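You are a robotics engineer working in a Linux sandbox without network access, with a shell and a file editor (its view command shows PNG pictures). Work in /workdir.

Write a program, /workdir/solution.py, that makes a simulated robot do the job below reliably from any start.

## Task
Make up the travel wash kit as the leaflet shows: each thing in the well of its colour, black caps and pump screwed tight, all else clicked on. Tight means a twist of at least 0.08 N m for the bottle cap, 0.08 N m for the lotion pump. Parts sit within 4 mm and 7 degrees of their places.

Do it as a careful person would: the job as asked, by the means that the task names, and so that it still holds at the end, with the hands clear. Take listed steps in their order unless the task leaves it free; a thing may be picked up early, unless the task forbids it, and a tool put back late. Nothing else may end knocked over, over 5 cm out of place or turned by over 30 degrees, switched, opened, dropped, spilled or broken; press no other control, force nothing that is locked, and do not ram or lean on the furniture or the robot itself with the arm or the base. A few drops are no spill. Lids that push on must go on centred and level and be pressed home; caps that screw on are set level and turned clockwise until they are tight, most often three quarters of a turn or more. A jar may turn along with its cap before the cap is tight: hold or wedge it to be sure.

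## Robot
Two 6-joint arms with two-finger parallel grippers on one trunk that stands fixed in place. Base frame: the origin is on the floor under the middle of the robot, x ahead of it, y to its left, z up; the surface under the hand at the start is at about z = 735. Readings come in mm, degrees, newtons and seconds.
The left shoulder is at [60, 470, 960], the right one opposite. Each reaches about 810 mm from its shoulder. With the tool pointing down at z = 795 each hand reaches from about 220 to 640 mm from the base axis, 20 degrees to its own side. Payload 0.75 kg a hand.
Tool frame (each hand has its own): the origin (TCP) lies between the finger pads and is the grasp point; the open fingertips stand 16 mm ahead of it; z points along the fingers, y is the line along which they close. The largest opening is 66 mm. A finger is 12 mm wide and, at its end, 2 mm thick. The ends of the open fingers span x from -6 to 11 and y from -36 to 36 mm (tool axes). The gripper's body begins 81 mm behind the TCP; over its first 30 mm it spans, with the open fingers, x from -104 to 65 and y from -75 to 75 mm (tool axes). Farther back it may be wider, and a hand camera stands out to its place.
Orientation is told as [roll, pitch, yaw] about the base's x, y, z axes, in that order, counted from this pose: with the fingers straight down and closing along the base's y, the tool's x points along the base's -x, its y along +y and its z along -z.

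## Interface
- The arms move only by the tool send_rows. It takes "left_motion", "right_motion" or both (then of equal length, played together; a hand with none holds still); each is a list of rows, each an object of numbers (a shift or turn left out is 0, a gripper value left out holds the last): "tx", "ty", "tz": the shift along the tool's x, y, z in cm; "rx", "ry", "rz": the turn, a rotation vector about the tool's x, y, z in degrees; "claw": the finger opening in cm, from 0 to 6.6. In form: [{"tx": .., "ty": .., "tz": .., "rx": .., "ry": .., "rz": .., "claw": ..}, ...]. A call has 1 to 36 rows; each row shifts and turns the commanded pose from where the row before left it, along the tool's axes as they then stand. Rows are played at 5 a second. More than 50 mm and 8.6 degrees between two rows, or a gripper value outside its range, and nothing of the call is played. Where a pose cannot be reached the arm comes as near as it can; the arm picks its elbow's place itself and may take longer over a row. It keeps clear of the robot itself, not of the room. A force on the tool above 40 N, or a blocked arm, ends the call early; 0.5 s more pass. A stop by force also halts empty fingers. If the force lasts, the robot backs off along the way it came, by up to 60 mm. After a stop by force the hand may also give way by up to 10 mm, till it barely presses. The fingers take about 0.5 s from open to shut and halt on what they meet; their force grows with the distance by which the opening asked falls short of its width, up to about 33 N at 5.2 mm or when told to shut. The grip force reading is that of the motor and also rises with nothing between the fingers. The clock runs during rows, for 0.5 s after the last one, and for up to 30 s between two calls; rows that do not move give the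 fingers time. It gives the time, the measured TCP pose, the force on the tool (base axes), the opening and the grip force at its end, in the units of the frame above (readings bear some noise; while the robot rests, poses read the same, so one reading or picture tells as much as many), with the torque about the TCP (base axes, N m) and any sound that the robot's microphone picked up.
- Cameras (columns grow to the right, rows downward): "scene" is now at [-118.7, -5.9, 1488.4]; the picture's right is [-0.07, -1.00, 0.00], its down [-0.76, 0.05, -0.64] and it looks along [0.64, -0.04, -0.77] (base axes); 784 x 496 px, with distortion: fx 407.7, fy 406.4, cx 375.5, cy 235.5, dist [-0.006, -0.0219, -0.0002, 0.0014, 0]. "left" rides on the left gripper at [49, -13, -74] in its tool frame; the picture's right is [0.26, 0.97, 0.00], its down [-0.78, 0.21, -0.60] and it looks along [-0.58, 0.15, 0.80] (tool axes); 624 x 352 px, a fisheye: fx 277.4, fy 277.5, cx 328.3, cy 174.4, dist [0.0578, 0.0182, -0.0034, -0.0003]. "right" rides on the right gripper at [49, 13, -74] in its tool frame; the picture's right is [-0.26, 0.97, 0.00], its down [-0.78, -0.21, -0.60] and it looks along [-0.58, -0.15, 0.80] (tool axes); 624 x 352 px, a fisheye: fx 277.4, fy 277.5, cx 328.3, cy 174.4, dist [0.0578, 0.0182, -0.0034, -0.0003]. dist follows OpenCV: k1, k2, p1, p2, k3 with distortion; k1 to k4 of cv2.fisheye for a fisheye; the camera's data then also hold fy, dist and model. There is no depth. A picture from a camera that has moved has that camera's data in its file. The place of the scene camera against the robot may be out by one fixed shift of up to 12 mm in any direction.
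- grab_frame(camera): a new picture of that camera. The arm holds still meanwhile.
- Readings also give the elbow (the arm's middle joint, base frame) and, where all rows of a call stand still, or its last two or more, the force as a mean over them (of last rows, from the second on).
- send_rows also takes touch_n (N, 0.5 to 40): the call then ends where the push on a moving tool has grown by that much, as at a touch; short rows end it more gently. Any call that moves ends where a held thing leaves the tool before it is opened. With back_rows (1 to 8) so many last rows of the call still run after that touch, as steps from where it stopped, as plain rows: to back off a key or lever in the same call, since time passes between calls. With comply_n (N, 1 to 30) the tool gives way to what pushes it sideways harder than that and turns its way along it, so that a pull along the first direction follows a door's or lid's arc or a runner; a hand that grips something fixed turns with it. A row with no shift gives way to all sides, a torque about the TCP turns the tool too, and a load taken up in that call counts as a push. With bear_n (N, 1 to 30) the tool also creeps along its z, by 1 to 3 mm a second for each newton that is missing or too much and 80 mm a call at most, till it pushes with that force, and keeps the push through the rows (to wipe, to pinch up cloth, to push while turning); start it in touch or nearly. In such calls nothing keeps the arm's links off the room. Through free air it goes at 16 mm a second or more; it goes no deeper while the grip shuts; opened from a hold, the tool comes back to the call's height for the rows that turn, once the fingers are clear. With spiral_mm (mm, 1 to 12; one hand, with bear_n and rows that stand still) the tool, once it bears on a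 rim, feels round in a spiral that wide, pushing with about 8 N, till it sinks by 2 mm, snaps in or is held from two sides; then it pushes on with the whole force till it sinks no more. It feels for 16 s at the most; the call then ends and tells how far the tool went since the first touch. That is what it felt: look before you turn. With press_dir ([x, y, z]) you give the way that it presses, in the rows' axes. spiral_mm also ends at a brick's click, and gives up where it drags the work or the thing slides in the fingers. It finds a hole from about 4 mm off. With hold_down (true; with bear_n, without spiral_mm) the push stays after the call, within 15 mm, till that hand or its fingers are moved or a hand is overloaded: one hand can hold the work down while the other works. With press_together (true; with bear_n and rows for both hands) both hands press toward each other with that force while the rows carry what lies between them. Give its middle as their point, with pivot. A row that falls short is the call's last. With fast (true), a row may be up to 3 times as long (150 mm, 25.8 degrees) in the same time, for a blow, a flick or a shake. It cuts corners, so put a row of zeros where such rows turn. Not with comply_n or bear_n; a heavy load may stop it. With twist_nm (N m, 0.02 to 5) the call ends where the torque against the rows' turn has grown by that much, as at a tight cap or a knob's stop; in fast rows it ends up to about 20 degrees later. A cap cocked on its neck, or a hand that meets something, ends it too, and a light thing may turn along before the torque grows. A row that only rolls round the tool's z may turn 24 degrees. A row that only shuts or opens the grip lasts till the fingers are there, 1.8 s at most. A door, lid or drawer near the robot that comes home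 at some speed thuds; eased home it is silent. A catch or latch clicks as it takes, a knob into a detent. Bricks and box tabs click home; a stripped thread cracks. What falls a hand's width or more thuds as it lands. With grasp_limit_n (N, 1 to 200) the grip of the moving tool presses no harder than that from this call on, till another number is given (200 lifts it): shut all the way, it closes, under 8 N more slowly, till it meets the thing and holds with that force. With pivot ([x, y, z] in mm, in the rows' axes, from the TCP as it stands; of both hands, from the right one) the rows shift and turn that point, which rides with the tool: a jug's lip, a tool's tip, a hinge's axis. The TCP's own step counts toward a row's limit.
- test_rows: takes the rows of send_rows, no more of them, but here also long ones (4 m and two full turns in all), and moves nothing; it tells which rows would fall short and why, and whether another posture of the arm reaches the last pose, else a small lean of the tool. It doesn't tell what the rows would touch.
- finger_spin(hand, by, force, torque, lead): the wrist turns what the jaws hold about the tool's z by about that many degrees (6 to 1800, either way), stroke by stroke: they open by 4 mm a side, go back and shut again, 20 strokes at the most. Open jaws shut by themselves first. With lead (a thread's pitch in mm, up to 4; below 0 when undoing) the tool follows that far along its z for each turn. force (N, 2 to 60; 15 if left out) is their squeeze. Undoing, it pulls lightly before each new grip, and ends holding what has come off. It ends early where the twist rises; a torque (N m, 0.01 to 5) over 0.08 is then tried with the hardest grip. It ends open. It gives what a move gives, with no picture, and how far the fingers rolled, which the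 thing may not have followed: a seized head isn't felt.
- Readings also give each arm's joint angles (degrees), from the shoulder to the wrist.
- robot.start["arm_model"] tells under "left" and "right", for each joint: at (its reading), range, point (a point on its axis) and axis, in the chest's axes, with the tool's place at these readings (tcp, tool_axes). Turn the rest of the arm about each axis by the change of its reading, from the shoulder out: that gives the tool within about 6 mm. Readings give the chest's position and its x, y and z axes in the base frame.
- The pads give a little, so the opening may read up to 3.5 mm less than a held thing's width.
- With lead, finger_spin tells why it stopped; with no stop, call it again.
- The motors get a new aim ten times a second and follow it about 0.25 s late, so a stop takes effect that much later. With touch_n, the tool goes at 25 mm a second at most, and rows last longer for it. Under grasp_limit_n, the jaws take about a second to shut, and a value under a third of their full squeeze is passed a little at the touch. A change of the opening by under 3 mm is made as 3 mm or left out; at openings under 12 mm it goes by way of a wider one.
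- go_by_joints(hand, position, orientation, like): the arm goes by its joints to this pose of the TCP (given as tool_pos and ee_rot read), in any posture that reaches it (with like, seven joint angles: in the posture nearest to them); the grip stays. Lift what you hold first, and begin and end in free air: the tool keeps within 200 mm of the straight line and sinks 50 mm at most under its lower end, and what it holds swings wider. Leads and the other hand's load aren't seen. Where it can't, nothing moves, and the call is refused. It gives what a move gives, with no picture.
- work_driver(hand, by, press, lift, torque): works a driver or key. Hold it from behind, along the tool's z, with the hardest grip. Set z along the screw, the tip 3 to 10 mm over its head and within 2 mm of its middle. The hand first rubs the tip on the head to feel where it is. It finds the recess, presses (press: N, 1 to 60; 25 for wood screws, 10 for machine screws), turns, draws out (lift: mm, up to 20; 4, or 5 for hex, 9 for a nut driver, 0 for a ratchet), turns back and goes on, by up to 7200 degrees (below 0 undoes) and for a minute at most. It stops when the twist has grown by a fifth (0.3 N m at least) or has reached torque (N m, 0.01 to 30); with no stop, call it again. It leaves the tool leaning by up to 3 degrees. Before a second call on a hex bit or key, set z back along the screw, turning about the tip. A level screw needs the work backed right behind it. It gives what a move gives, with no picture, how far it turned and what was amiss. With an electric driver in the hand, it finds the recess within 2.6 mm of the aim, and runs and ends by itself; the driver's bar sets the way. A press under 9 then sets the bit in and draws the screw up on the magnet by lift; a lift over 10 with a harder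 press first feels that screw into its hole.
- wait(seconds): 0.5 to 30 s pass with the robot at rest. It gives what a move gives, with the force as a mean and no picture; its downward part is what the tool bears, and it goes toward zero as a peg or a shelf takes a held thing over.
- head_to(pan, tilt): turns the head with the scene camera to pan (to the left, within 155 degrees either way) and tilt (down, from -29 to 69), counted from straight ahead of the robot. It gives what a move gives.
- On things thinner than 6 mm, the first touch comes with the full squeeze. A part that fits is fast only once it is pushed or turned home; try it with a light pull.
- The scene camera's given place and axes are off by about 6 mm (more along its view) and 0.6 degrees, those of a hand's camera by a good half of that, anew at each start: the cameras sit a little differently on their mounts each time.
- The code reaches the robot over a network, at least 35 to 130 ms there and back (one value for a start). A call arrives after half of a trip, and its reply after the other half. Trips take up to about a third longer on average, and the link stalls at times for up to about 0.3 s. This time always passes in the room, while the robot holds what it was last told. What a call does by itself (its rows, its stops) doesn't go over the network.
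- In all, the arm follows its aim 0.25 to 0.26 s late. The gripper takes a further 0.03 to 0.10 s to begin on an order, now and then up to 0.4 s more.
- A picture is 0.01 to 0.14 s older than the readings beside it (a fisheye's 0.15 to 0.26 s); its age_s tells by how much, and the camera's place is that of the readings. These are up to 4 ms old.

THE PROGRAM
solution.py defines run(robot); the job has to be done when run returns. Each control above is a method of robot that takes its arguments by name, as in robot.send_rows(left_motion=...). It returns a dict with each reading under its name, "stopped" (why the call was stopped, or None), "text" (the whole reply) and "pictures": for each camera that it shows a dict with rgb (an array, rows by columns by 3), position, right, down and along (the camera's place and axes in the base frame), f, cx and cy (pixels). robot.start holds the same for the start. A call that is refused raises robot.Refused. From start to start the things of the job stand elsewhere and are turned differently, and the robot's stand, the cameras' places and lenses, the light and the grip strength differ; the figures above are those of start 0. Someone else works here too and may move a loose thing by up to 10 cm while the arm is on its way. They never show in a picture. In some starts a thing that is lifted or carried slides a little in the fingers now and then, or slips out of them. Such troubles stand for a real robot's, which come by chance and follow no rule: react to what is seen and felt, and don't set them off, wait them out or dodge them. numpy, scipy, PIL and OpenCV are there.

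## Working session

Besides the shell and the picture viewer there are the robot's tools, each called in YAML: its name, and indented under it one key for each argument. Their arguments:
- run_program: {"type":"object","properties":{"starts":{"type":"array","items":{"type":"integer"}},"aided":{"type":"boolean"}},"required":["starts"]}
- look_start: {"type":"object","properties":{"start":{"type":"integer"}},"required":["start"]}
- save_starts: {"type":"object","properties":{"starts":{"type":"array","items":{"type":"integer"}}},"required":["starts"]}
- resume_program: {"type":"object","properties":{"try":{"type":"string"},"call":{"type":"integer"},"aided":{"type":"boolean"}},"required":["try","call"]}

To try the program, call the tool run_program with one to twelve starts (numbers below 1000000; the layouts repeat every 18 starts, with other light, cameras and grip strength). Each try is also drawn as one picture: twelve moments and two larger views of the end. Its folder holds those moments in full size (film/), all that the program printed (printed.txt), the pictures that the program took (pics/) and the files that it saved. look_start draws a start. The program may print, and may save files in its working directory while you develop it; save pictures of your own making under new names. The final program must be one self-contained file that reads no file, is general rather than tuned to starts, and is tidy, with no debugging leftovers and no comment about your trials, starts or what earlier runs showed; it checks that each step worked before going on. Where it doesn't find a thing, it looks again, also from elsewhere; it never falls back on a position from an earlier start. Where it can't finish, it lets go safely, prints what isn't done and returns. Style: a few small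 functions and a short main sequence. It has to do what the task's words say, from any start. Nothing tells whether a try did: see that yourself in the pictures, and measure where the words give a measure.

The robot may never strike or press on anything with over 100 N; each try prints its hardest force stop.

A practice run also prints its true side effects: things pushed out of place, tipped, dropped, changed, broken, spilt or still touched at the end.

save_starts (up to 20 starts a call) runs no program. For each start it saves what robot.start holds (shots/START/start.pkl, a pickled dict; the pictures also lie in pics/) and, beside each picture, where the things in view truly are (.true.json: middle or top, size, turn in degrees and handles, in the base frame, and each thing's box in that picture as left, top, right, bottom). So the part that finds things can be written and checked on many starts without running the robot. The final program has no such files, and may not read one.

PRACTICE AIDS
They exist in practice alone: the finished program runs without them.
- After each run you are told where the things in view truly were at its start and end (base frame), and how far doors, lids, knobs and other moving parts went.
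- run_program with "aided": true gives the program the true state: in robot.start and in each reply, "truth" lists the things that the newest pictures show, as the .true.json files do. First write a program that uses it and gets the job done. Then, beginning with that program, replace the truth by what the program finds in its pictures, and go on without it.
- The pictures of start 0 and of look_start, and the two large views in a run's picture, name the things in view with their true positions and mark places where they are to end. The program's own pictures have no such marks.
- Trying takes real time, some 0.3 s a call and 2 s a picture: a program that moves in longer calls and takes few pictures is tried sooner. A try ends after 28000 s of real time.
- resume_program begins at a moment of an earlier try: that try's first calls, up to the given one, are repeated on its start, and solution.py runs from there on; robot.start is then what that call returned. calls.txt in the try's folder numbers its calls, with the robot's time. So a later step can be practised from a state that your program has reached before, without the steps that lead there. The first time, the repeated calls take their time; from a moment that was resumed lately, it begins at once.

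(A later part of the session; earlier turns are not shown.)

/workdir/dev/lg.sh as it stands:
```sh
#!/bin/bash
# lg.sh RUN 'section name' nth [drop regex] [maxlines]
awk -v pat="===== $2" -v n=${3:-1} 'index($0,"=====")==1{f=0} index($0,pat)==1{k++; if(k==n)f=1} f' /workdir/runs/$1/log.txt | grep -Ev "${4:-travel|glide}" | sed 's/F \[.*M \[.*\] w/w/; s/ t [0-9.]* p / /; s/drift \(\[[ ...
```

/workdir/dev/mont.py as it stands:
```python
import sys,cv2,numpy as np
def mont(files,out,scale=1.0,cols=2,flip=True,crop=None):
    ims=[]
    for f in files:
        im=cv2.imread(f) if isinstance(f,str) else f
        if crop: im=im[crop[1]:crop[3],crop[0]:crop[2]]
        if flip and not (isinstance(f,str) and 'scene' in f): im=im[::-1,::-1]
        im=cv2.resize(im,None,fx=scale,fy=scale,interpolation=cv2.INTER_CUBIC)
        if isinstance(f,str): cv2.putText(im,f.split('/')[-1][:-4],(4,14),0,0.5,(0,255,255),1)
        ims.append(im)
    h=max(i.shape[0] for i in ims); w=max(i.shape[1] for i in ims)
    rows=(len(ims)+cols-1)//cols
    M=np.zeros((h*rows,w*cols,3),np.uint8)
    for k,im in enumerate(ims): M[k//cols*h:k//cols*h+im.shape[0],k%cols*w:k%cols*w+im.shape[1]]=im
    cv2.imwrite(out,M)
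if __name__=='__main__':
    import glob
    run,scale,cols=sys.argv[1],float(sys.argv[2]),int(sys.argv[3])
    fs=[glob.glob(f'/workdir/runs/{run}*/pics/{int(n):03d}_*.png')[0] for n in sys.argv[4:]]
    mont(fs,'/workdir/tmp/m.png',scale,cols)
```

run_program:
  starts: [93,94,96,97,98,99,100,101,102,103,105,109]

```text
start 93: the program ran to its end; ended at 2475 s after 1485 calls; force stops 0; side effects: none; picture: runs/031_start93/film.png
truly, at the start (base frame, mm): wash kit caddy middle [501.0, -34.0, 751.0], turned -91.0 degrees; shampoo bottle middle [539.0, 257.0, 774.0], turned -36.0 degrees; conditioner bottle middle [391.0, 146.0, 774.0], turned 34.0 degrees; lotion bottle middle [744.0, 263.0, 774.0], turned 121.0 degrees; day cream pot middle [478.0, 251.0, 750.0], turned -179.0 degrees; night cream pot middle [387.0, 76.0, 750.0], turned -167.0 degrees; toothbrush handle middle [408.0, -60.0, 770.0], turned 0.0 degrees; lip balm middle [344.0, -212.0, 766.0], turned 99.0 degrees; bottle nozzle middle [406.0, 261.0, 743.0], turned 15.0 degrees; bottle cap middle [360.0, -34.0, 747.0], turned -120.0 degrees; bottle nozzle middle [292.0, 150.0, 743.0], turned -113.0 degrees; bottle cap middle [323.0, -142.0, 747.0], turned 69.0 degrees; pot lid middle [347.0, 292.0, 740.0], turned -163.0 degrees; pot lid middle [300.0, 402.0, 740.0], turned 1.0 degrees; lotion pump middle [480.0, -247.0, 750.0], turned 106.0 degrees; pump cover middle [675.0, -296.0, 747.0], turned -21.0 degrees
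truly, at the end (base frame, mm): wash kit caddy middle [503.0, -35.0, 751.0], turned -92.0 degrees; shampoo bottle middle [539.0, 30.0, 780.0], turned -95.0 degrees; conditioner bottle middle [537.0, -36.0, 780.0], turned 85.0 degrees; lotion bottle middle [535.0, -101.0, 780.0], turned 88.0 degrees; day cream pot middle [476.0, 46.0, 770.0], turned 162.0 degrees; night cream pot middle [475.0, -10.0, 770.0], turned -178.0 degrees; toothbrush handle middle [474.0, -66.0, 776.0], turned -26.0 degrees; lip balm middle [472.0, -116.0, 772.0], turned 97.0 degrees; bottle cap middle [537.0, -36.0, 820.0], turned 73.0 degrees; bottle cap middle [539.0, 30.0, 820.0], turned -97.0 degrees; pot lid middle [476.0, 46.0, 785.0], turned 178.0 degrees; pot lid middle [475.0, -10.0, 785.0], turned 54.0 degrees; lotion pump middle [535.0, -101.0, 803.0], turned 73.0 degrees; pump cover middle [535.0, -101.0, 836.0], turned -13.0 degrees; toothbrush cover middle [474.0, -66.0, 839.0], turned 168.0 degrees; roller spool middle [350.0, 650.0, 774.0], turned -90.0 degrees
undone []

start 94: the program ran to its end; ended at 3110 s after 1795 calls; force stops 0; side effects: none; picture: runs/031_start94/film.png
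truly, at the start (base frame, mm): wash kit caddy middle [499.0, 2.0, 751.0], turned -92.0 degrees; shampoo bottle middle [527.0, 221.0, 774.0], turned -1.0 degrees; conditioner bottle middle [447.0, 259.0, 774.0], turned 51.0 degrees; lotion bottle middle [389.0, 198.0, 774.0], turned 77.0 degrees; day cream pot middle [346.0, -245.0, 750.0], turned 160.0 degrees; night cream pot middle [315.0, 96.0, 750.0], turned -162.0 degrees; toothbrush handle middle [392.0, 20.0, 770.0], turned -21.0 degrees; lip balm middle [477.0, -256.0, 766.0], turned -94.0 degrees; bottle nozzle middle [288.0, 155.0, 743.0], turned 178.0 degrees; bottle cap middle [383.0, -69.0, 747.0], turned 141.0 degrees; bottle nozzle middle [488.0, 363.0, 743.0], turned -27.0 degrees; bottle cap middle [312.0, 256.0, 747.0], turned -108.0 degrees; pot lid middle [303.0, 318.0, 740.0], turned -47.0 degrees; pot lid middle [574.0, 293.0, 740.0], turned -128.0 degrees; lotion pump middle [477.0, -186.0, 750.0], turned 135.0 degrees; pump cover middle [454.0, -326.0, 747.0], turned 105.0 degrees
truly, at the end (base frame, mm): wash kit caddy middle [497.0, 0.0, 751.0], turned -91.0 degrees; shampoo bottle middle [533.0, 65.0, 780.0], turned 86.0 degrees; conditioner bottle middle [531.0, -1.0, 780.0], turned 85.0 degrees; lotion bottle middle [530.0, -67.0, 780.0], turned 87.0 degrees; day cream pot middle [470.0, 81.0, 770.0], turned -128.0 degrees; night cream pot middle [470.0, 24.0, 770.0], turned 178.0 degrees; toothbrush handle middle [468.0, -32.0, 776.0], turned -57.0 degrees; lip balm middle [467.0, -81.0, 772.0], turned -78.0 degrees; bottle cap middle [531.0, -1.0, 820.0], turned -63.0 degrees; bottle cap middle [533.0, 65.0, 820.0], turned 167.0 degrees; pot lid middle [470.0, 24.0, 785.0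], turned -128.0 degrees; pot lid middle [470.0, 81.0, 785.0], turned -156.0 degrees; lotion pump middle [530.0, -67.0, 803.0], turned 43.0 degrees; pump cover middle [530.0, -67.0, 836.0], turned 93.0 degrees; toothbrush cover middle [468.0, -32.0, 839.0], turned -172.0 degrees; roller spool middle [350.0, 650.0, 774.0], turned -90.0 degrees
undone []

start 96: the program ran to its end; ended at 2401 s after 1509 calls; force stops 0; side effects: none; picture: runs/031_start96/film.png
truly, at the start (base frame, mm): wash kit caddy middle [501.0, 6.0, 751.0], turned -95.0 degrees; shampoo bottle middle [384.0, 6.0, 774.0], turned -78.0 degrees; conditioner bottle middle [594.0, 333.0, 774.0], turned 26.0 degrees; lotion bottle middle [311.0, 200.0, 774.0], turned -42.0 degrees; day cream pot middle [305.0, 97.0, 750.0], turned -72.0 degrees; night cream pot middle [371.0, -163.0, 750.0], turned 91.0 degrees; toothbrush handle middle [401.0, -242.0, 770.0], turned -147.0 degrees; lip balm middle [388.0, -69.0, 766.0], turned -133.0 degrees; bottle nozzle middle [396.0, 275.0, 743.0], turned -64.0 degrees; bottle cap middle [328.0, -33.0, 747.0], turned 55.0 degrees; bottle nozzle middle [472.0, 229.0, 743.0], turned 96.0 degrees; bottle cap middle [365.0, 66.0, 747.0], turned -78.0 degrees; pot lid middle [395.0, 350.0, 740.0], turned 44.0 degrees; pot lid middle [531.0, 180.0, 740.0], turned -139.0 degrees; lotion pump middle [444.0, -171.0, 750.0], turned 121.0 degrees; pump cover middle [309.0, -231.0, 747.0], turned 45.0 degrees
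truly, at the end (base frame, mm): wash kit caddy middle [497.0, 8.0, 751.0], turned -93.0 degrees; shampoo bottle middle [535.0, 72.0, 780.0], turned -93.0 degrees; conditioner bottle middle [531.0, 6.0, 780.0], turned 87.0 degrees; lotion bottle middle [527.0, -60.0, 780.0], turned 85.0 degrees; day cream pot middle [472.0, 89.0, 770.0], turned -54.0 degrees; night cream pot middle [469.0, 33.0, 770.0], turned 135.0 degrees; toothbrush handle middle [466.0, -22.0, 776.0], turned -142.0 degrees; lip balm middle [464.0, -73.0, 772.0], turned -144.0 degrees; bottle cap middle [535.0, 72.0, 820.0], turned -100.0 degrees; bottle cap middle [531.0, 6.0, 820.0], turned 89.0 degrees; pot lid middle [472.0, 89.0, 785.0], turned 22.0 degrees; pot lid middle [469.0, 33.0, 785.0], turned -169.0 degrees; lotion pump middle [527.0, -60.0, 803.0], turned 48.0 degrees; pump cover middle [527.0, -60.0, 836.0], turned 95.0 degrees; toothbrush cover middle [466.0, -22.0, 839.0], turned -145.0 degrees; roller spool middle [350.0, 650.0, 774.0], turned -90.0 degrees
undone []

start 97: the program ran to its end; ended at 3219 s after 1883 calls; force stops 0; side effects: none; picture: runs/031_start97/film.png
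truly, at the start (base frame, mm): wash kit caddy middle [487.0, -14.0, 751.0], turned -90.0 degrees; shampoo bottle middle [413.0, 153.0, 774.0], turned -171.0 degrees; conditioner bottle middle [436.0, 288.0, 774.0], turned -7.0 degrees; lotion bottle middle [537.0, 162.0, 774.0], turned 12.0 degrees; day cream pot middle [323.0, -221.0, 750.0], turned -45.0 degrees; night cream pot middle [532.0, 267.0, 750.0], turned -109.0 degrees; toothbrush handle middle [288.0, -277.0, 770.0], turned 39.0 degrees; lip balm middle [287.0, 148.0, 766.0], turned 132.0 degrees; bottle nozzle middle [615.0, 248.0, 743.0], turned -11.0 degrees; bottle cap middle [384.0, 90.0, 747.0], turned 68.0 degrees; bottle nozzle middle [463.0, 353.0, 743.0], turned 107.0 degrees; bottle cap middle [353.0, -52.0, 747.0], turned 52.0 degrees; pot lid middle [664.0, 381.0, 740.0], turned 90.0 degrees; pot lid middle [686.0, 266.0, 740.0], turned -16.0 degrees; lotion pump middle [506.0, -168.0, 750.0], turned 10.0 degrees; pump cover middle [635.0, -260.0, 747.0], turned 170.0 degrees
truly, at the end (base frame, mm): wash kit caddy middle [482.0, -17.0, 751.0], turned -91.0 degrees; shampoo bottle middle [517.0, 49.0, 780.0], turned -91.0 degrees; conditioner bottle middle [516.0, -17.0, 780.0], turned -91.0 degrees; lotion bottle middle [515.0, -84.0, 780.0], turned 89.0 degrees; day cream pot middle [455.0, 63.0, 770.0], turned 61.0 degrees; night cream pot middle [454.0, 7.0, 770.0], turned -154.0 degrees; toothbrush handle middle [453.0, -48.0, 776.0], turned 8.0 degrees; lip balm middle [452.0, -98.0, 772.0], turned 121.0 degrees; bottle cap middle [516.0, -17.0, 820.0], turned -105.0 degrees; bottle cap middle [517.0, 49.0, 820.0], turned -112.0 degrees; pot lid middle [455.0, 63.0, 785.0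], turned 53.0 degrees; pot lid middle [454.0, 7.0, 785.0], turned -44.0 degrees; lotion pump middle [515.0, -84.0, 803.0], turned 12.0 degrees; pump cover middle [515.0, -84.0, 836.0], turned 149.0 degrees; toothbrush cover middle [453.0, -48.0, 839.0], turned 180.0 degrees; roller spool middle [350.0, 650.0, 774.0], turned -90.0 degrees
undone []

start 98: the program ran to its end; ended at 2676 s after 1643 calls; force stops 0; side effects: none; picture: runs/031_start98/film.png
truly, at the start (base frame, mm): wash kit caddy middle [502.0, -88.0, 751.0], turned -86.0 degrees; shampoo bottle middle [533.0, 102.0, 774.0], turned -81.0 degrees; conditioner bottle middle [604.0, 249.0, 774.0], turned 161.0 degrees; lotion bottle middle [316.0, -114.0, 774.0], turned -154.0 degrees; day cream pot middle [323.0, -23.0, 750.0], turned -106.0 degrees; night cream pot middle [386.0, 9.0, 750.0], turned -17.0 degrees; toothbrush handle middle [328.0, -247.0, 770.0], turned -38.0 degrees; lip balm middle [300.0, -293.0, 766.0], turned 91.0 degrees; bottle nozzle middle [399.0, 184.0, 743.0], turned -98.0 degrees; bottle cap middle [374.0, -84.0, 747.0], turned -71.0 degrees; bottle nozzle middle [528.0, 188.0, 743.0], turned 76.0 degrees; bottle cap middle [391.0, 132.0, 747.0], turned 137.0 degrees; pot lid middle [455.0, 252.0, 740.0], turned -130.0 degrees; pot lid middle [318.0, 69.0, 740.0], turned 162.0 degrees; lotion pump middle [482.0, -363.0, 750.0], turned 67.0 degrees; pump cover middle [341.0, -181.0, 747.0], turned -119.0 degrees
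truly, at the end (base frame, mm): wash kit caddy middle [503.0, -88.0, 751.0], turned -86.0 degrees; shampoo bottle middle [532.0, -20.0, 780.0], turned -89.0 degrees; conditioner bottle middle [537.0, -86.0, 780.0], turned 92.0 degrees; lotion bottle middle [542.0, -151.0, 780.0], turned -88.0 degrees; day cream pot middle [469.0, -11.0, 770.0], turned -118.0 degrees; night cream pot middle [473.0, -66.0, 770.0], turned -4.0 degrees; toothbrush handle middle [477.0, -123.0, 776.0], turned -70.0 degrees; lip balm middle [480.0, -172.0, 772.0], turned 102.0 degrees; bottle cap middle [537.0, -86.0, 820.0], turned 92.0 degrees; bottle cap middle [532.0, -20.0, 820.0], turned 38.0 degrees; pot lid middle [469.0, -11.0, 785.0], turned 180.0 degrees; pot lid middle [473.0, -66.0, 785.0], turned 148.0 degrees; lotion pump middle [542.0, -151.0, 803.0], turned 27.0 degrees; pump cover middle [542.0, -151.0, 836.0], turned -134.0 degrees; toothbrush head middle [477.0, -123.0, 834.0], turned -85.0 degrees; toothbrush cover middle [477.0, -123.0, 839.0], turned -175.0 degrees
undone []

start 99: the program ran to its end; ended at 2668 s after 1686 calls; force stops 0; side effects: none; picture: runs/031_start99/film.png
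truly, at the start (base frame, mm): wash kit caddy middle [456.0, -82.0, 751.0], turned -90.0 degrees; shampoo bottle middle [648.0, 226.0, 774.0], turned 18.0 degrees; conditioner bottle middle [396.0, 226.0, 774.0], turned 79.0 degrees; lotion bottle middle [328.0, -46.0, 774.0], turned -20.0 degrees; day cream pot middle [410.0, -260.0, 750.0], turned 173.0 degrees; night cream pot middle [379.0, 127.0, 750.0], turned 60.0 degrees; toothbrush handle middle [488.0, 77.0, 770.0], turned 40.0 degrees; lip balm middle [361.0, -187.0, 766.0], turned -149.0 degrees; bottle nozzle middle [294.0, -100.0, 743.0], turned 39.0 degrees; bottle cap middle [306.0, 279.0, 747.0], turned -153.0 degrees; bottle nozzle middle [359.0, 62.0, 743.0], turned -154.0 degrees; bottle cap middle [577.0, 235.0, 747.0], turned -150.0 degrees; pot lid middle [436.0, 320.0, 740.0], turned -109.0 degrees; pot lid middle [513.0, 230.0, 740.0], turned 156.0 degrees; lotion pump middle [299.0, -194.0, 750.0], turned 100.0 degrees; pump cover middle [365.0, -350.0, 747.0], turned -11.0 degrees
truly, at the end (base frame, mm): wash kit caddy middle [451.0, -96.0, 751.0], turned -97.0 degrees; shampoo bottle middle [492.0, -34.0, 780.0], turned 80.0 degrees; conditioner bottle middle [485.0, -99.0, 780.0], turned 80.0 degrees; lotion bottle middle [477.0, -165.0, 780.0], turned 82.0 degrees; day cream pot middle [432.0, -13.0, 770.0], turned 158.0 degrees; night cream pot middle [426.0, -69.0, 770.0], turned 87.0 degrees; toothbrush handle middle [419.0, -124.0, 776.0], turned 69.0 degrees; lip balm middle [413.0, -174.0, 772.0], turned -139.0 degrees; bottle cap middle [492.0, -34.0, 820.0], turned 29.0 degrees; bottle cap middle [485.0, -99.0, 820.0], turned 56.0 degrees; pot lid middle [432.0, -13.0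, 785.0], turned 148.0 degrees; pot lid middle [426.0, -69.0, 785.0], turned 151.0 degrees; lotion pump middle [477.0, -165.0, 803.0], turned 37.0 degrees; pump cover middle [477.0, -165.0, 836.0], turned 0.0 degrees; toothbrush cover middle [419.0, -124.0, 839.0], turned -177.0 degrees; roller spool middle [300.0, 600.0, 774.0], turned -90.0 degrees
undone []

start 100: the program ran to its end; ended at 2398 s after 1493 calls; force stops 0; side effects: none; picture: runs/031_start100/film.png
truly, at the start (base frame, mm): wash kit caddy middle [502.0, 13.0, 751.0], turned -91.0 degrees; shampoo bottle middle [598.0, 406.0, 774.0], turned 93.0 degrees; conditioner bottle middle [306.0, 386.0, 774.0], turned 107.0 degrees; lotion bottle middle [537.0, 287.0, 774.0], turned 55.0 degrees; day cream pot middle [408.0, -230.0, 750.0], turned -27.0 degrees; night cream pot middle [637.0, 331.0, 750.0], turned -99.0 degrees; toothbrush handle middle [372.0, -80.0, 770.0], turned -131.0 degrees; lip balm middle [531.0, 232.0, 766.0], turned 45.0 degrees; bottle nozzle middle [378.0, 157.0, 743.0], turned 67.0 degrees; bottle cap middle [344.0, 50.0, 747.0], turned -9.0 degrees; bottle nozzle middle [353.0, 219.0, 743.0], turned 142.0 degrees; bottle cap middle [348.0, 309.0, 747.0], turned -62.0 degrees; pot lid middle [463.0, 216.0, 740.0], turned 159.0 degrees; pot lid middle [290.0, 231.0, 740.0], turned 3.0 degrees; lotion pump middle [437.0, -154.0, 750.0], turned 120.0 degrees; pump cover middle [315.0, -111.0, 747.0], turned 109.0 degrees
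truly, at the end (base frame, mm): wash kit caddy middle [502.0, 12.0, 751.0], turned -92.0 degrees; shampoo bottle middle [538.0, 77.0, 780.0], turned 85.0 degrees; conditioner bottle middle [536.0, 11.0, 780.0], turned -95.0 degrees; lotion bottle middle [534.0, -55.0, 780.0], turned -91.0 degrees; day cream pot middle [475.0, 92.0, 770.0], turned 27.0 degrees; night cream pot middle [473.0, 37.0, 770.0], turned -136.0 degrees; toothbrush handle middle [472.0, -18.0, 776.0], turned -166.0 degrees; lip balm middle [471.0, -70.0, 772.0], turned -38.0 degrees; bottle cap middle [536.0, 11.0, 820.0], turned 139.0 degrees; bottle cap middle [538.0, 77.0, 820.0], turned -175.0 degrees; pot lid middle [475.0, 92.0, 785.0], turned 157.0 degrees; pot lid middle [473.0, 37.0, 785.0], turned 47.0 degrees; lotion pump middle [534.0, -55.0, 803.0], turned 71.0 degrees; pump cover middle [534.0, -55.0, 836.0], turned 144.0 degrees; toothbrush cover middle [472.0, -18.0, 839.0], turned 43.0 degrees; roller spool middle [350.0, 650.0, 774.0], turned -90.0 degrees
undone []

start 101: the program ran to its end; ended at 2450 s after 1551 calls; force stops 0; side effects: none; picture: runs/031_start101/film.png
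truly, at the start (base frame, mm): wash kit caddy middle [506.0, -61.0, 751.0], turned -91.0 degrees; shampoo bottle middle [502.0, 158.0, 774.0], turned 79.0 degrees; conditioner bottle middle [606.0, 226.0, 774.0], turned 155.0 degrees; lotion bottle middle [524.0, 234.0, 774.0], turned -148.0 degrees; day cream pot middle [429.0, 104.0, 750.0], turned 26.0 degrees; night cream pot middle [356.0, -108.0, 750.0], turned 151.0 degrees; toothbrush handle middle [404.0, -329.0, 770.0], turned 144.0 degrees; lip balm middle [346.0, 129.0, 766.0], turned 12.0 degrees; bottle nozzle middle [327.0, -50.0, 743.0], turned 146.0 degrees; bottle cap middle [305.0, 24.0, 747.0], turned -67.0 degrees; bottle nozzle middle [407.0, 17.0, 743.0], turned -56.0 degrees; bottle cap middle [375.0, 306.0, 747.0], turned -141.0 degrees; pot lid middle [509.0, 337.0, 740.0], turned -122.0 degrees; pot lid middle [340.0, 222.0, 740.0], turned -95.0 degrees; lotion pump middle [292.0, -140.0, 750.0], turned 92.0 degrees; pump cover middle [305.0, -218.0, 747.0], turned -15.0 degrees
truly, at the end (base frame, mm): wash kit caddy middle [507.0, -61.0, 751.0], turned -91.0 degrees; shampoo bottle middle [542.0, 5.0, 780.0], turned 86.0 degrees; conditioner bottle middle [541.0, -61.0, 780.0], turned 87.0 degrees; lotion bottle middle [541.0, -127.0, 780.0], turned -92.0 degrees; day cream pot middle [478.0, 19.0, 770.0], turned 29.0 degrees; night cream pot middle [478.0, -37.0, 770.0], turned 142.0 degrees; toothbrush handle middle [478.0, -93.0, 776.0], turned 136.0 degrees; lip balm middle [478.0, -143.0, 772.0], turned 11.0 degrees; bottle cap middle [541.0, -61.0, 820.0], turned 91.0 degrees; bottle cap middle [542.0, 5.0, 820.0], turned 0.0 degrees; pot lid middle [478.0, -37.0, 785.0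], turned 130.0 degrees; pot lid middle [478.0, 19.0, 785.0], turned -149.0 degrees; lotion pump middle [541.0, -127.0, 803.0], turned 34.0 degrees; pump cover middle [541.0, -127.0, 836.0], turned -61.0 degrees; toothbrush cover middle [478.0, -93.0, 839.0], turned -170.0 degrees; roller spool middle [350.0, 600.0, 774.0], turned -90.0 degrees
undone []

start 102: the program ran to its end; ended at 2591 s after 1630 calls; force stops 0; side effects: none; picture: runs/031_start102/film.png
truly, at the start (base frame, mm): wash kit caddy middle [502.0, -24.0, 751.0], turned -89.0 degrees; shampoo bottle middle [674.0, 275.0, 774.0], turned 138.0 degrees; conditioner bottle middle [304.0, 285.0, 774.0], turned -66.0 degrees; lotion bottle middle [389.0, 306.0, 774.0], turned 97.0 degrees; day cream pot middle [371.0, 21.0, 750.0], turned 45.0 degrees; night cream pot middle [304.0, 84.0, 750.0], turned 8.0 degrees; toothbrush handle middle [394.0, 166.0, 770.0], turned 64.0 degrees; lip balm middle [293.0, -173.0, 766.0], turned 88.0 degrees; bottle nozzle middle [568.0, 208.0, 743.0], turned 0.0 degrees; bottle cap middle [473.0, 309.0, 747.0], turned -165.0 degrees; bottle nozzle middle [391.0, 362.0, 743.0], turned 178.0 degrees; bottle cap middle [390.0, 87.0, 747.0], turned -4.0 degrees; pot lid middle [600.0, 396.0, 740.0], turned 56.0 degrees; pot lid middle [529.0, 371.0, 740.0], turned 100.0 degrees; lotion pump middle [390.0, -209.0, 750.0], turned 161.0 degrees; pump cover middle [470.0, -196.0, 747.0], turned -59.0 degrees
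truly, at the end (base frame, mm): wash kit caddy middle [495.0, -30.0, 751.0], turned -91.0 degrees; shampoo bottle middle [530.0, 35.0, 780.0], turned 88.0 degrees; conditioner bottle middle [529.0, -30.0, 780.0], turned -92.0 degrees; lotion bottle middle [528.0, -97.0, 780.0], turned 87.0 degrees; day cream pot middle [466.0, 50.0, 770.0], turned 55.0 degrees; night cream pot middle [467.0, -6.0, 770.0], turned -19.0 degrees; toothbrush handle middle [466.0, -61.0, 776.0], turned 98.0 degrees; lip balm middle [465.0, -111.0, 772.0], turned 78.0 degrees; bottle cap middle [529.0, -30.0, 820.0], turned -103.0 degrees; bottle cap middle [530.0, 35.0, 820.0], turned 146.0 degrees; pot lid middle [466.0, 50.0, 785.0], turned 20.0 degrees; pot lid middle [467.0, -6.0, 785.0], turned 29.0 degrees; lotion pump middle [528.0, -97.0, 803.0], turned 17.0 degrees; pump cover middle [528.0, -97.0, 836.0], turned -84.0 degrees; toothbrush cover middle [466.0, -61.0, 839.0], turned 162.0 degrees; roller spool middle [350.0, 650.0, 774.0], turned -90.0 degrees
undone []

start 103: the program ran to its end; ended at 2592 s after 1708 calls; force stops 0; side effects: none; picture: runs/031_start103/film.png
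truly, at the start (base frame, mm): wash kit caddy middle [505.0, -123.0, 751.0], turned -87.0 degrees; shampoo bottle middle [376.0, 238.0, 774.0], turned -120.0 degrees; conditioner bottle middle [360.0, 121.0, 774.0], turned -131.0 degrees; lotion bottle middle [517.0, 224.0, 774.0], turned 43.0 degrees; day cream pot middle [491.0, 148.0, 750.0], turned 7.0 degrees; night cream pot middle [310.0, 58.0, 750.0], turned -83.0 degrees; toothbrush handle middle [304.0, -188.0, 770.0], turned 149.0 degrees; lip balm middle [362.0, -189.0, 766.0], turned -90.0 degrees; bottle nozzle middle [373.0, -233.0, 743.0], turned -49.0 degrees; bottle cap middle [343.0, 178.0, 747.0], turned 166.0 degrees; bottle nozzle middle [514.0, 53.0, 743.0], turned -89.0 degrees; bottle cap middle [454.0, 287.0, 747.0], turned 177.0 degrees; pot lid middle [644.0, 300.0, 740.0], turned 96.0 degrees; pot lid middle [347.0, -78.0, 740.0], turned 124.0 degrees; lotion pump middle [358.0, -347.0, 750.0], turned -66.0 degrees; pump cover middle [375.0, -5.0, 747.0], turned -39.0 degrees
truly, at the end (base frame, mm): wash kit caddy middle [504.0, -123.0, 751.0], turned -87.0 degrees; shampoo bottle middle [534.0, -55.0, 780.0], turned 90.0 degrees; conditioner bottle middle [538.0, -121.0, 780.0], turned -90.0 degrees; lotion bottle middle [542.0, -186.0, 780.0], turned 93.0 degrees; day cream pot middle [471.0, -45.0, 770.0], turned -36.0 degrees; night cream pot middle [474.0, -101.0, 770.0], turned -114.0 degrees; toothbrush handle middle [478.0, -156.0, 776.0], turned 109.0 degrees; lip balm middle [481.0, -206.0, 772.0], turned -86.0 degrees; bottle cap middle [534.0, -55.0, 820.0], turned -5.0 degrees; bottle cap middle [538.0, -121.0, 820.0], turned -129.0 degrees; pot lid middle [471.0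, -45.0, 785.0], turned 46.0 degrees; pot lid middle [474.0, -101.0, 785.0], turned -161.0 degrees; lotion pump middle [542.0, -186.0, 803.0], turned 30.0 degrees; pump cover middle [542.0, -186.0, 836.0], turned -82.0 degrees; toothbrush head middle [478.0, -156.0, 834.0], turned -89.0 degrees; toothbrush cover middle [478.0, -156.0, 839.0], turned -167.0 degrees
undone []

start 105: the program ran to its end; ended at 2801 s after 1804 calls; force stops 0; side effects: none; picture: runs/031_start105/film.png
truly, at the start (base frame, mm): wash kit caddy middle [560.0, -86.0, 751.0], turned -90.0 degrees; shampoo bottle middle [485.0, 109.0, 774.0], turned -68.0 degrees; conditioner bottle middle [398.0, 91.0, 774.0], turned 32.0 degrees; lotion bottle middle [536.0, 203.0, 774.0], turned -173.0 degrees; day cream pot middle [366.0, 238.0, 750.0], turned -144.0 degrees; night cream pot middle [614.0, 223.0, 750.0], turned -149.0 degrees; toothbrush handle middle [404.0, -158.0, 770.0], turned 1.0 degrees; lip balm middle [686.0, -317.0, 766.0], turned 94.0 degrees; bottle nozzle middle [473.0, 295.0, 743.0], turned 151.0 degrees; bottle cap middle [423.0, -106.0, 747.0], turned 135.0 degrees; bottle nozzle middle [457.0, 161.0, 743.0], turned 22.0 degrees; bottle cap middle [428.0, 15.0, 747.0], turned 123.0 degrees; pot lid middle [557.0, 97.0, 740.0], turned -138.0 degrees; pot lid middle [456.0, 227.0, 740.0], turned -133.0 degrees; lotion pump middle [423.0, -277.0, 750.0], turned 122.0 degrees; pump cover middle [502.0, -273.0, 747.0], turned -167.0 degrees
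truly, at the end (base frame, mm): wash kit caddy middle [561.0, -86.0, 751.0], turned -90.0 degrees; shampoo bottle middle [596.0, -20.0, 780.0], turned -90.0 degrees; conditioner bottle middle [594.0, -86.0, 780.0], turned -92.0 degrees; lotion bottle middle [594.0, -152.0, 780.0], turned 89.0 degrees; day cream pot middle [532.0, -6.0, 770.0], turned -59.0 degrees; night cream pot middle [532.0, -62.0, 770.0], turned 165.0 degrees; toothbrush handle middle [532.0, -117.0, 776.0], turned -39.0 degrees; lip balm middle [531.0, -167.0, 772.0], turned 99.0 degrees; bottle cap middle [594.0, -86.0, 820.0], turned 14.0 degrees; bottle cap middle [596.0, -20.0, 820.0], turned -21.0 degrees; pot lid middle [532.0, -62.0, 785.0], turned -130.0 degrees; pot lid middle [532.0, -6.0, 785.0], turned -34.0 degrees; lotion pump middle [594.0, -152.0, 803.0], turned 44.0 degrees; pump cover middle [594.0, -152.0, 836.0], turned -159.0 degrees; toothbrush head middle [532.0, -117.0, 834.0], turned -97.0 degrees; toothbrush cover middle [532.0, -117.0, 839.0], turned -171.0 degrees
undone []

start 109: the program ran to its end; ended at 2721 s after 1640 calls; force stops 0; side effects: none; picture: runs/031_start109/film.png
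truly, at the start (base frame, mm): wash kit caddy middle [511.0, -44.0, 751.0], turned -90.0 degrees; shampoo bottle middle [504.0, 317.0, 774.0], turned 142.0 degrees; conditioner bottle middle [349.0, 48.0, 774.0], turned -59.0 degrees; lotion bottle middle [363.0, 168.0, 774.0], turned -29.0 degrees; day cream pot middle [402.0, -312.0, 750.0], turned -11.0 degrees; night cream pot middle [484.0, 119.0, 750.0], turned 162.0 degrees; toothbrush handle middle [413.0, -99.0, 770.0], turned -157.0 degrees; lip balm middle [334.0, -184.0, 766.0], turned 27.0 degrees; bottle nozzle middle [454.0, 276.0, 743.0], turned 176.0 degrees; bottle cap middle [515.0, 207.0, 747.0], turned 149.0 degrees; bottle nozzle middle [603.0, 334.0, 743.0], turned 97.0 degrees; bottle cap middle [456.0, 191.0, 747.0], turned 60.0 degrees; pot lid middle [433.0, 334.0, 740.0], turned 174.0 degrees; pot lid middle [362.0, 307.0, 740.0], turned 32.0 degrees; lotion pump middle [509.0, -219.0, 750.0], turned -143.0 degrees; pump cover middle [343.0, -109.0, 747.0], turned 18.0 degrees
truly, at the end (base frame, mm): wash kit caddy middle [510.0, -47.0, 751.0], turned -93.0 degrees; shampoo bottle middle [547.0, 18.0, 780.0], turned 84.0 degrees; conditioner bottle middle [544.0, -48.0, 780.0], turned -96.0 degrees; lotion bottle middle [540.0, -114.0, 780.0], turned -96.0 degrees; day cream pot middle [485.0, 34.0, 770.0], turned 100.0 degrees; night cream pot middle [482.0, -22.0, 770.0], turned 147.0 degrees; toothbrush handle middle [480.0, -78.0, 776.0], turned 175.0 degrees; lip balm middle [477.0, -127.0, 772.0], turned 25.0 degrees; bottle cap middle [544.0, -48.0, 820.0], turned 27.0 degrees; bottle cap middle [547.0, 17.0, 820.0], turned -98.0 degrees; pot lid middle [482.0, -22.0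, 785.0], turned 73.0 degrees; pot lid middle [485.0, 34.0, 785.0], turned 65.0 degrees; lotion pump middle [540.0, -114.0, 803.0], turned 58.0 degrees; pump cover middle [540.0, -114.0, 836.0], turned -2.0 degrees; toothbrush cover middle [480.0, -78.0, 839.0], turned 178.0 degrees; roller spool middle [350.0, 600.0, 774.0], turned -90.0 degrees
undone []
```

```bash
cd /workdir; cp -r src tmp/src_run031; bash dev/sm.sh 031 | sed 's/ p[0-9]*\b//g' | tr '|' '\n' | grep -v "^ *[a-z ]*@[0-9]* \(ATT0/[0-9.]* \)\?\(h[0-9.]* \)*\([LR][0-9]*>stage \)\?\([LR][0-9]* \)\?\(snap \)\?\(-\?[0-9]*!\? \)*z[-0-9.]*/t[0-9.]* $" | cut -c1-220
```

```text
--- 031_start100 
 lotion pump@621 R78 SLID -24 -54 -84! -114! z-1.3/t0.7 
 brush cover@2059 [it is not where it was] ATT91/0.88 h0.67 R96 snap PUSHED(o235) z-1.9/t1.8 
 lip balm@2381 z0.6/t1.2 [END t 2398.2 real 3179]
--- 031_start101 
 mpoo bottle@195 L48 SLID BLOCK(o11) SLID z-0.6/t0.2 
 oner bottle@402 L12>stage R30 SLID z-0.3/t0.3 
 rush handle@1882 R12 z-2.5/t1.9 z-1.1/t0.9 
 pot lid@2001 L18 [it is not where it was] ATT0/0.93 L18 snap z-0.2/t0.5 
 lip balm@2434 z0.6/t0.8 [END t 2450.4 real 3240]
--- 031_start102 
 mpoo bottle@204 L36 SLID z-1.1/t0.2 
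 oner bottle@291 L12>stage R36 SLID z-0.4/t0.6 
 ttle nozzle@532 L24 BLOCK(o51) PULL0.00/83 snap PUSHED(o55) z0.7/t4.2 
 ttle nozzle@643 L42 BLOCK(o69) PULL0.00/93 snap PUSHED(o73) z0.9/t4.6 
 pump cover@1751 R18 [it is not where it was] ATT1/0.9 R18 snap z-0.4/t0.7 
 hbrush head@2215 R12 BLOCK(o241) PULL0.00/58 snap PUSHED(o245) z1.9/t1.0 
 lip balm@2574 z0.9/t0.5 [END t 2590.9 real 3512]
--- 031_start103 
 bottle cap@1062 L48 BLOCK(o101) BLOCK(o114) BLOCK(o126) BLOCK(o139) BLOCK(o151) BLOCK(o162) [it does not go into its seat] L48 BLOCK(o180) 48 -24 -54! -84! z0.3/t1.0 
 pump cover@1839 R6 BLOCK(o260) PULL0.44/43 snap z-0.4/t0.6 
 lip balm@2575 z0.7/t0.7 [END t 2591.8 real 3513]
--- 031_start105 
 ttle nozzle@615 L48 BLOCK(o52) PULL0.00/88 snap PUSHED(o56) z1.0/t3.8 
 bottle cap@1235 R42 BLOCK(o114) 42 0 -40 -70 -100! -130! z0.5/t0.6 
 brush cover@2466 h0.10 R78 BLOCK(o281) snap z-1.1/t1.6 
 lip balm@2784 z0.8/t0.3 [END t 2801.2 real 3745]
--- 031_start109 
 mpoo bottle@200 L42 SLID SLID BLOCK(o10) BLOCK(o18) z-1.3/t1.0 
 ttle nozzle@695 L30 BLOCK(o55) PULL0.00/64 snap PUSHED(o59) z0.6/t2.3 
 lotion pump@907 R72 SLID -24 -54 -84 -114 -144 -174 -204 -234 -264! -294! z-0.1/t1.7 
 bottle cap@1389 L30 BLOCK(o123) -24 -54 -84! -114! z0.2/t0.5 
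 brush cover@2451 h0.21 h0.49 R42 SLID snap z-1.3/t1.9 
 lip balm@2704 z0.7/t1.2 [END t 2721.0 real 3646]
--- 031_start93 
 bottle cap@1080 L36 BLOCK(o95) -24 -54 -84! -114! z0.3/t0.6 
 hbrush head@2083 R12 BLOCK(o225) PULL0.00/62 snap PUSHED(o229) z1.7/t2.8 
 brush cover@2181 h0.15 h0.76 L72 SLID snap z-1.1/t1.7 
 lip balm@2458 z0.8/t0.7 [END t 2475.4 real 3279]
--- 031_start94 
 tion bottle@395 L0>stage R24 BLOCK(o31) z-0.8/t0.9 
 lotion pump@762 R72 SLID BLOCK(o70) SLID SLID BLOCK(o85) -24 -54 -84! -114! z-0.9/t0.8 
 brush cover@2554 h0.22 h0.77 R78 SLID BLOCK(o269) BLOCK(o281) BLOCK(o293) snap z-1.9/t1.7 
 lip balm@3093 z0.7/t0.7 [END t 3110.1 real 4058]
--- 031_start96 
 hbrush head@2051 R18 BLOCK(o230) PULL0.15/62 snap PUSHED(o234) z0.8/t1.7 
 lip balm@2382 z0.6/t0.8 [END t 2400.6 real 3229]
--- 031_start97 
 ttle nozzle@512 L18 BLOCK(o45) PULL0.00/89 snap PUSHED(o49) z1.1/t4.7 
 lotion pump@686 R96>stage R66 SLID BLOCK(o80) SLID BLOCK(o89) SLID BLOCK(o97) BLOCK(o109) SLID BLOCK(o115) -24 -54 -84 -114! -144! z-0.7/t0.4 
 brush cover@2664 h0.11 h0.76 R54 BLOCK(o287) BLOCK(o297) BLOCK(o307) snap z-1.6/t1.8 
 lip balm@3202 z0.8/t1.2 [END t 3218.5 real 4138]
--- 031_start98 
 oner bottle@332 L12>stage R42 BLOCK(o27) z-1.1/t2.0 
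 ttle nozzle@691 L48 [it is not where it was] ATT1/0.81 R36 snap z0.7/t0.8 
 lip balm@2145 R6 z10.9/t0.8 z0.9/t1.0 
 lip balm@2658 z0.8/t0.5 [END t 2675.5 real 3607]
--- 031_start99 
 ttle nozzle@560 R18 [it is not where it was] ATT1/0.85 R24 BLOCK(o56) PULL0.01/83 snap PUSHED(o60) z0.9/t4.5 
 lotion pump@715 R66 -24 -54 -84! -114 <stopped in row 1 (right hand): the held thing left the tool; the commanded > -144 <stopped in row 9 (right hand): the held thing left the tool; the commanded > [the hand cannot tur
 bottle cap@1516 L42 BLOCK(o136) -24 -54 -84! -114! z0.5/t0.8 
 pot lid@2174 L24 snap PUSHED(o238) z-0.3/t0.4 
 brush cover@2341 h0.42 R72 BLOCK(o265) snap z-1.6/t1.8 
 lip balm@2652 z0.4/t1.1 [END t 2667.6 real 3635]
```

View /workdir/runs/031_start99/film.png

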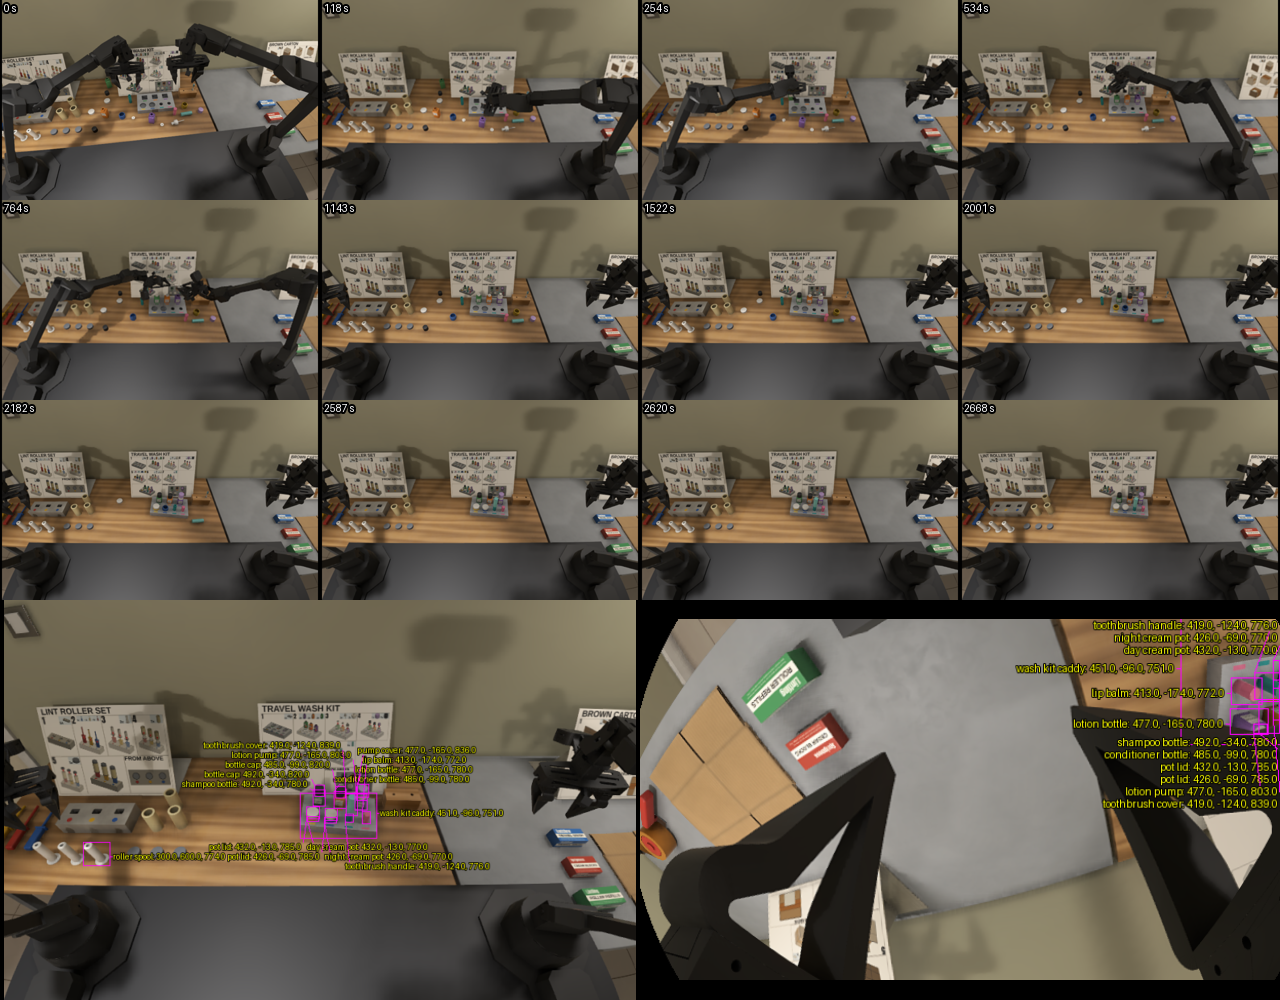

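```bash
cd /workdir && bash dev/lg.sh 031_start103 'bottle cap' 1 'travel|caddy|nozzle' 64 | tail -n +11
```

```text
 glide miss [-0.43 0.63 -0.48] d [ 0.55 -0.25 0.49]
 gripped [336.59 180.69 761.28] err [ 0.01 0.76 -0.92] [-0.12 -0.35 0.03] w 27.0 32.7 
 see bottle cap [-0.12 0.36 -0.33] [-0.2 -0.29 0. ] 0.9 57 ^o 92
 see bottle cap [-0.13 0.1 -0.18] [ 0.57 0.87 -0. ] 0.72 44 ^o 93
 see bottle cap [ 0.15 -0.07 -0.53] [0.98 2. 0. ] 0.95 60 ^o 94
 see shampoo bottle [ 0.7 -0.56 0.3 ] [-0. 0. -0.] 0.92 21 ^o 95
 see shampoo bottle [-0.38 -0.33 -0.05] [0.24 0.11 0.4 ] 0.89 22 ^o 96
 glide miss [-1.37 -0.45 -1.8 ] d [-0.82 -0.27 -1.08]
 glide miss [-0.09 -0.1 1.52] d [-0.87 -0.33 -0.17]
 see bottle cap [-0.19 0.09 0.12] [ 0.03 -0.06 0. ] 0.81 50 ^o 97
 see bottle cap [ 0.44 -0.14 -0.98] [ 1.6 3.05 -0. ] 0.9 58 ^o 98
 see shampoo bottle [ 1.66 -0.62 -1.36] [-0. 0. 0.] 0.79 42 ^o 99
 see shampoo bottle [-0.81 -0.51 -0.1 ] [0.29 1.12 0.51] 0.88 81 ^o 100
 glide miss [-1.3 -1.7 1.06] d [-1.66 -1.35 0.47]
 glide miss [-0.64 -0.93 -0.03] d [-2.04 -1.9 0.45]
 glide miss [-0.38 -0.84 1.07] d [-2.27 -2.41 1.09]
 down 0.0 [529.05 -57.24 851.42] err [ 0.53 -1.13 19.07] [-0.28 -0.17 -0.43] w 27.0 32.8 
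 down 0.6 [529.41 -57.11 851.33] err [ 0.88 -1. 18.98] [-0.56 -0.47 -0.39] w 27.0 33.0 
 down 1.4 [528.9 -57.11 851.03] err [ 0.37 -1. 18.68] [-0.4 -0.47 -0.34] w 27.0 32.8 
 #o 101 blocked
 see bottle cap [-0.19 0.1 0.14] [ 0.09 -0.07 0. ] 0.89 54 ^o 102
 see bottle cap [ 0.33 -0.11 -0.94] [ 1.6 3.01 -0.02] 0.94 58 ^o 103
 see shampoo bottle [-0.77 0.33 0.48] [-0. -0. -0.] 0.91 42 ^o 104
 see shampoo bottle [-0.55 -0.64 -0.07] [ 0.11 0.95 -0.26] 0.86 132 ^o 105
 see bottle cap [-0.19 0.1 0.15] [ 0.08 -0.05 0. ] 0.86 52 ^o 106
 see bottle cap [ 0.28 -0.09 -0.93] [ 1.62 3.01 -0. ] 0.94 60 ^o 107
 see shampoo bottle [-0.34 0.19 0. ] [-0. 0. -0.] 0.92 51 ^o 108
 see shampoo bottle [-0.13 -0.78 -0.01] [ 0. 0.58 -0.2 ] 0.9 48 ^o 109
 glide miss [-1.41 0.82 -3.82] d [-0.85 0.49 -2.29]
 glide miss [-0.13 1.08 -0.51] d [-0.93 1.14 -2.6 ]
 see bottle cap [-0.19 0.12 -0.17] [0.65 1.02 0. ] 0.66 42 ^o 110
 see bottle cap [ 0.26 -0.12 -0.59] [0.97 1.93 0.01] 0.88 56 ^o 111
 see shampoo bottle [ 1.47 -0.65 -0.67] [-0. 0. 0.] 0.81 55 ^o 112
 see shampoo bottle [-0.25 -0.65 -0.03] [0.09 0.71 0.15] 0.85 105 ^o 113
 glide miss [-0.6 0.73 -2.52] d [-1.29 1.58 -4.11]
 glide miss [0.2 0. 0.7] d [-1.16 1.58 -3.69]
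 glide miss [ 0.4 -0.1 0.88] d [-0.93 1.52 -3.17]
 down 0.0 [530.16 -56.67 851.41] err [ 1.16 -0.53 18.87] [0.43 0.19 0.15] w 27.0 33.0 
 down 0.6 [530.63 -57.85 851.41] err [ 1.62 -1.71 18.88] [ 0.03 -0.27 0.09] w 27.0 32.9 
 down 1.4 [530.57 -57.93 851.22] err [ 1.57 -1.79 18.69] [-0.04 -0.6 -0.15] w 27.0 32.9 
 #o 114 blocked
 see bottle cap [-0.21 0.11 0.11] [0.09 0.1 0. ] 0.9 55 ^o 115
 see shampoo bottle [-0.61 0.52 0.29] [-0. 0. 0.] 0.89 42 ^o 116
 see shampoo bottle [-0.21 -0.58 -0.01] [ 0.15 0.66 -0.11] 0.86 148 ^o 117
 see bottle cap [-0.2 0.1 0.12] [0.06 0.05 0. ] 0.88 53 ^o 118
 see bottle cap [ 0.35 -0.12 -0.94] [ 1.58 3.01 -0.01] 0.93 59 ^o 119
 see shampoo bottle [-0.34 0.03 -0. ] [-0. -0. 0.] 0.94 50 ^o 120
 see shampoo bottle [-0.03 -0.62 0.01] [ 0.11 0.49 -0.02] 0.91 49 ^o 121
 glide miss [-0.94 0.32 -3.86] d [-0.56 0.19 -2.32]
 glide miss [0.27 0.18 0.84] d [-0.4 0.3 -1.81]
 see bottle cap [-0.14 0.12 -0.13] [ 0.54 0.68 -0. ] 0.73 45 ^o 122
 see bottle cap [ 0.24 -0.12 -0.67] [ 1.13 2.28 -0. ] 0.89 54 ^o 123
 see shampoo bottle [ 1.17 -0.54 -0.63] [-0. 0. -0.] 0.79 55 ^o 124
 see shampoo bottle [-0.17 -0.49 -0.03] [0.21 0.64 0.21] 0.85 103 ^o 125
```

```bash
cd /workdir && cat dev/om2.py | head -12; python3 dev/om2.py 0.8 4 103:98,100,101,111,114,126,180,188
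```

```text
# om2.py scale cols RUN:n-m ...
import sys,glob; sys.path.insert(0,'/workdir/dev')
from mont import mont
import cv2
ims=[]
for a in sys.argv[3:]:
    r,ns=a.split(':'); run=glob.glob(f'/workdir/runs/*_start{r}')[-1] if r.isdigit() else glob.glob(f'/workdir/runs/{r}*')[0]
    if r.isdigit(): run=sorted(glob.glob(f'/workdir/runs/*_start{r}'))[-1]
    for n in ns.split(','):
        ims+=[cv2.imread(f'{run}/o{k:03d}.jpg') for k in range(int(n.split('-')[0]),int(n.split('-')[-1])+1)]
mont(ims,'/workdir/tmp/m.png',float(sys.argv[1]),int(sys.argv[2]),flip=False)
```

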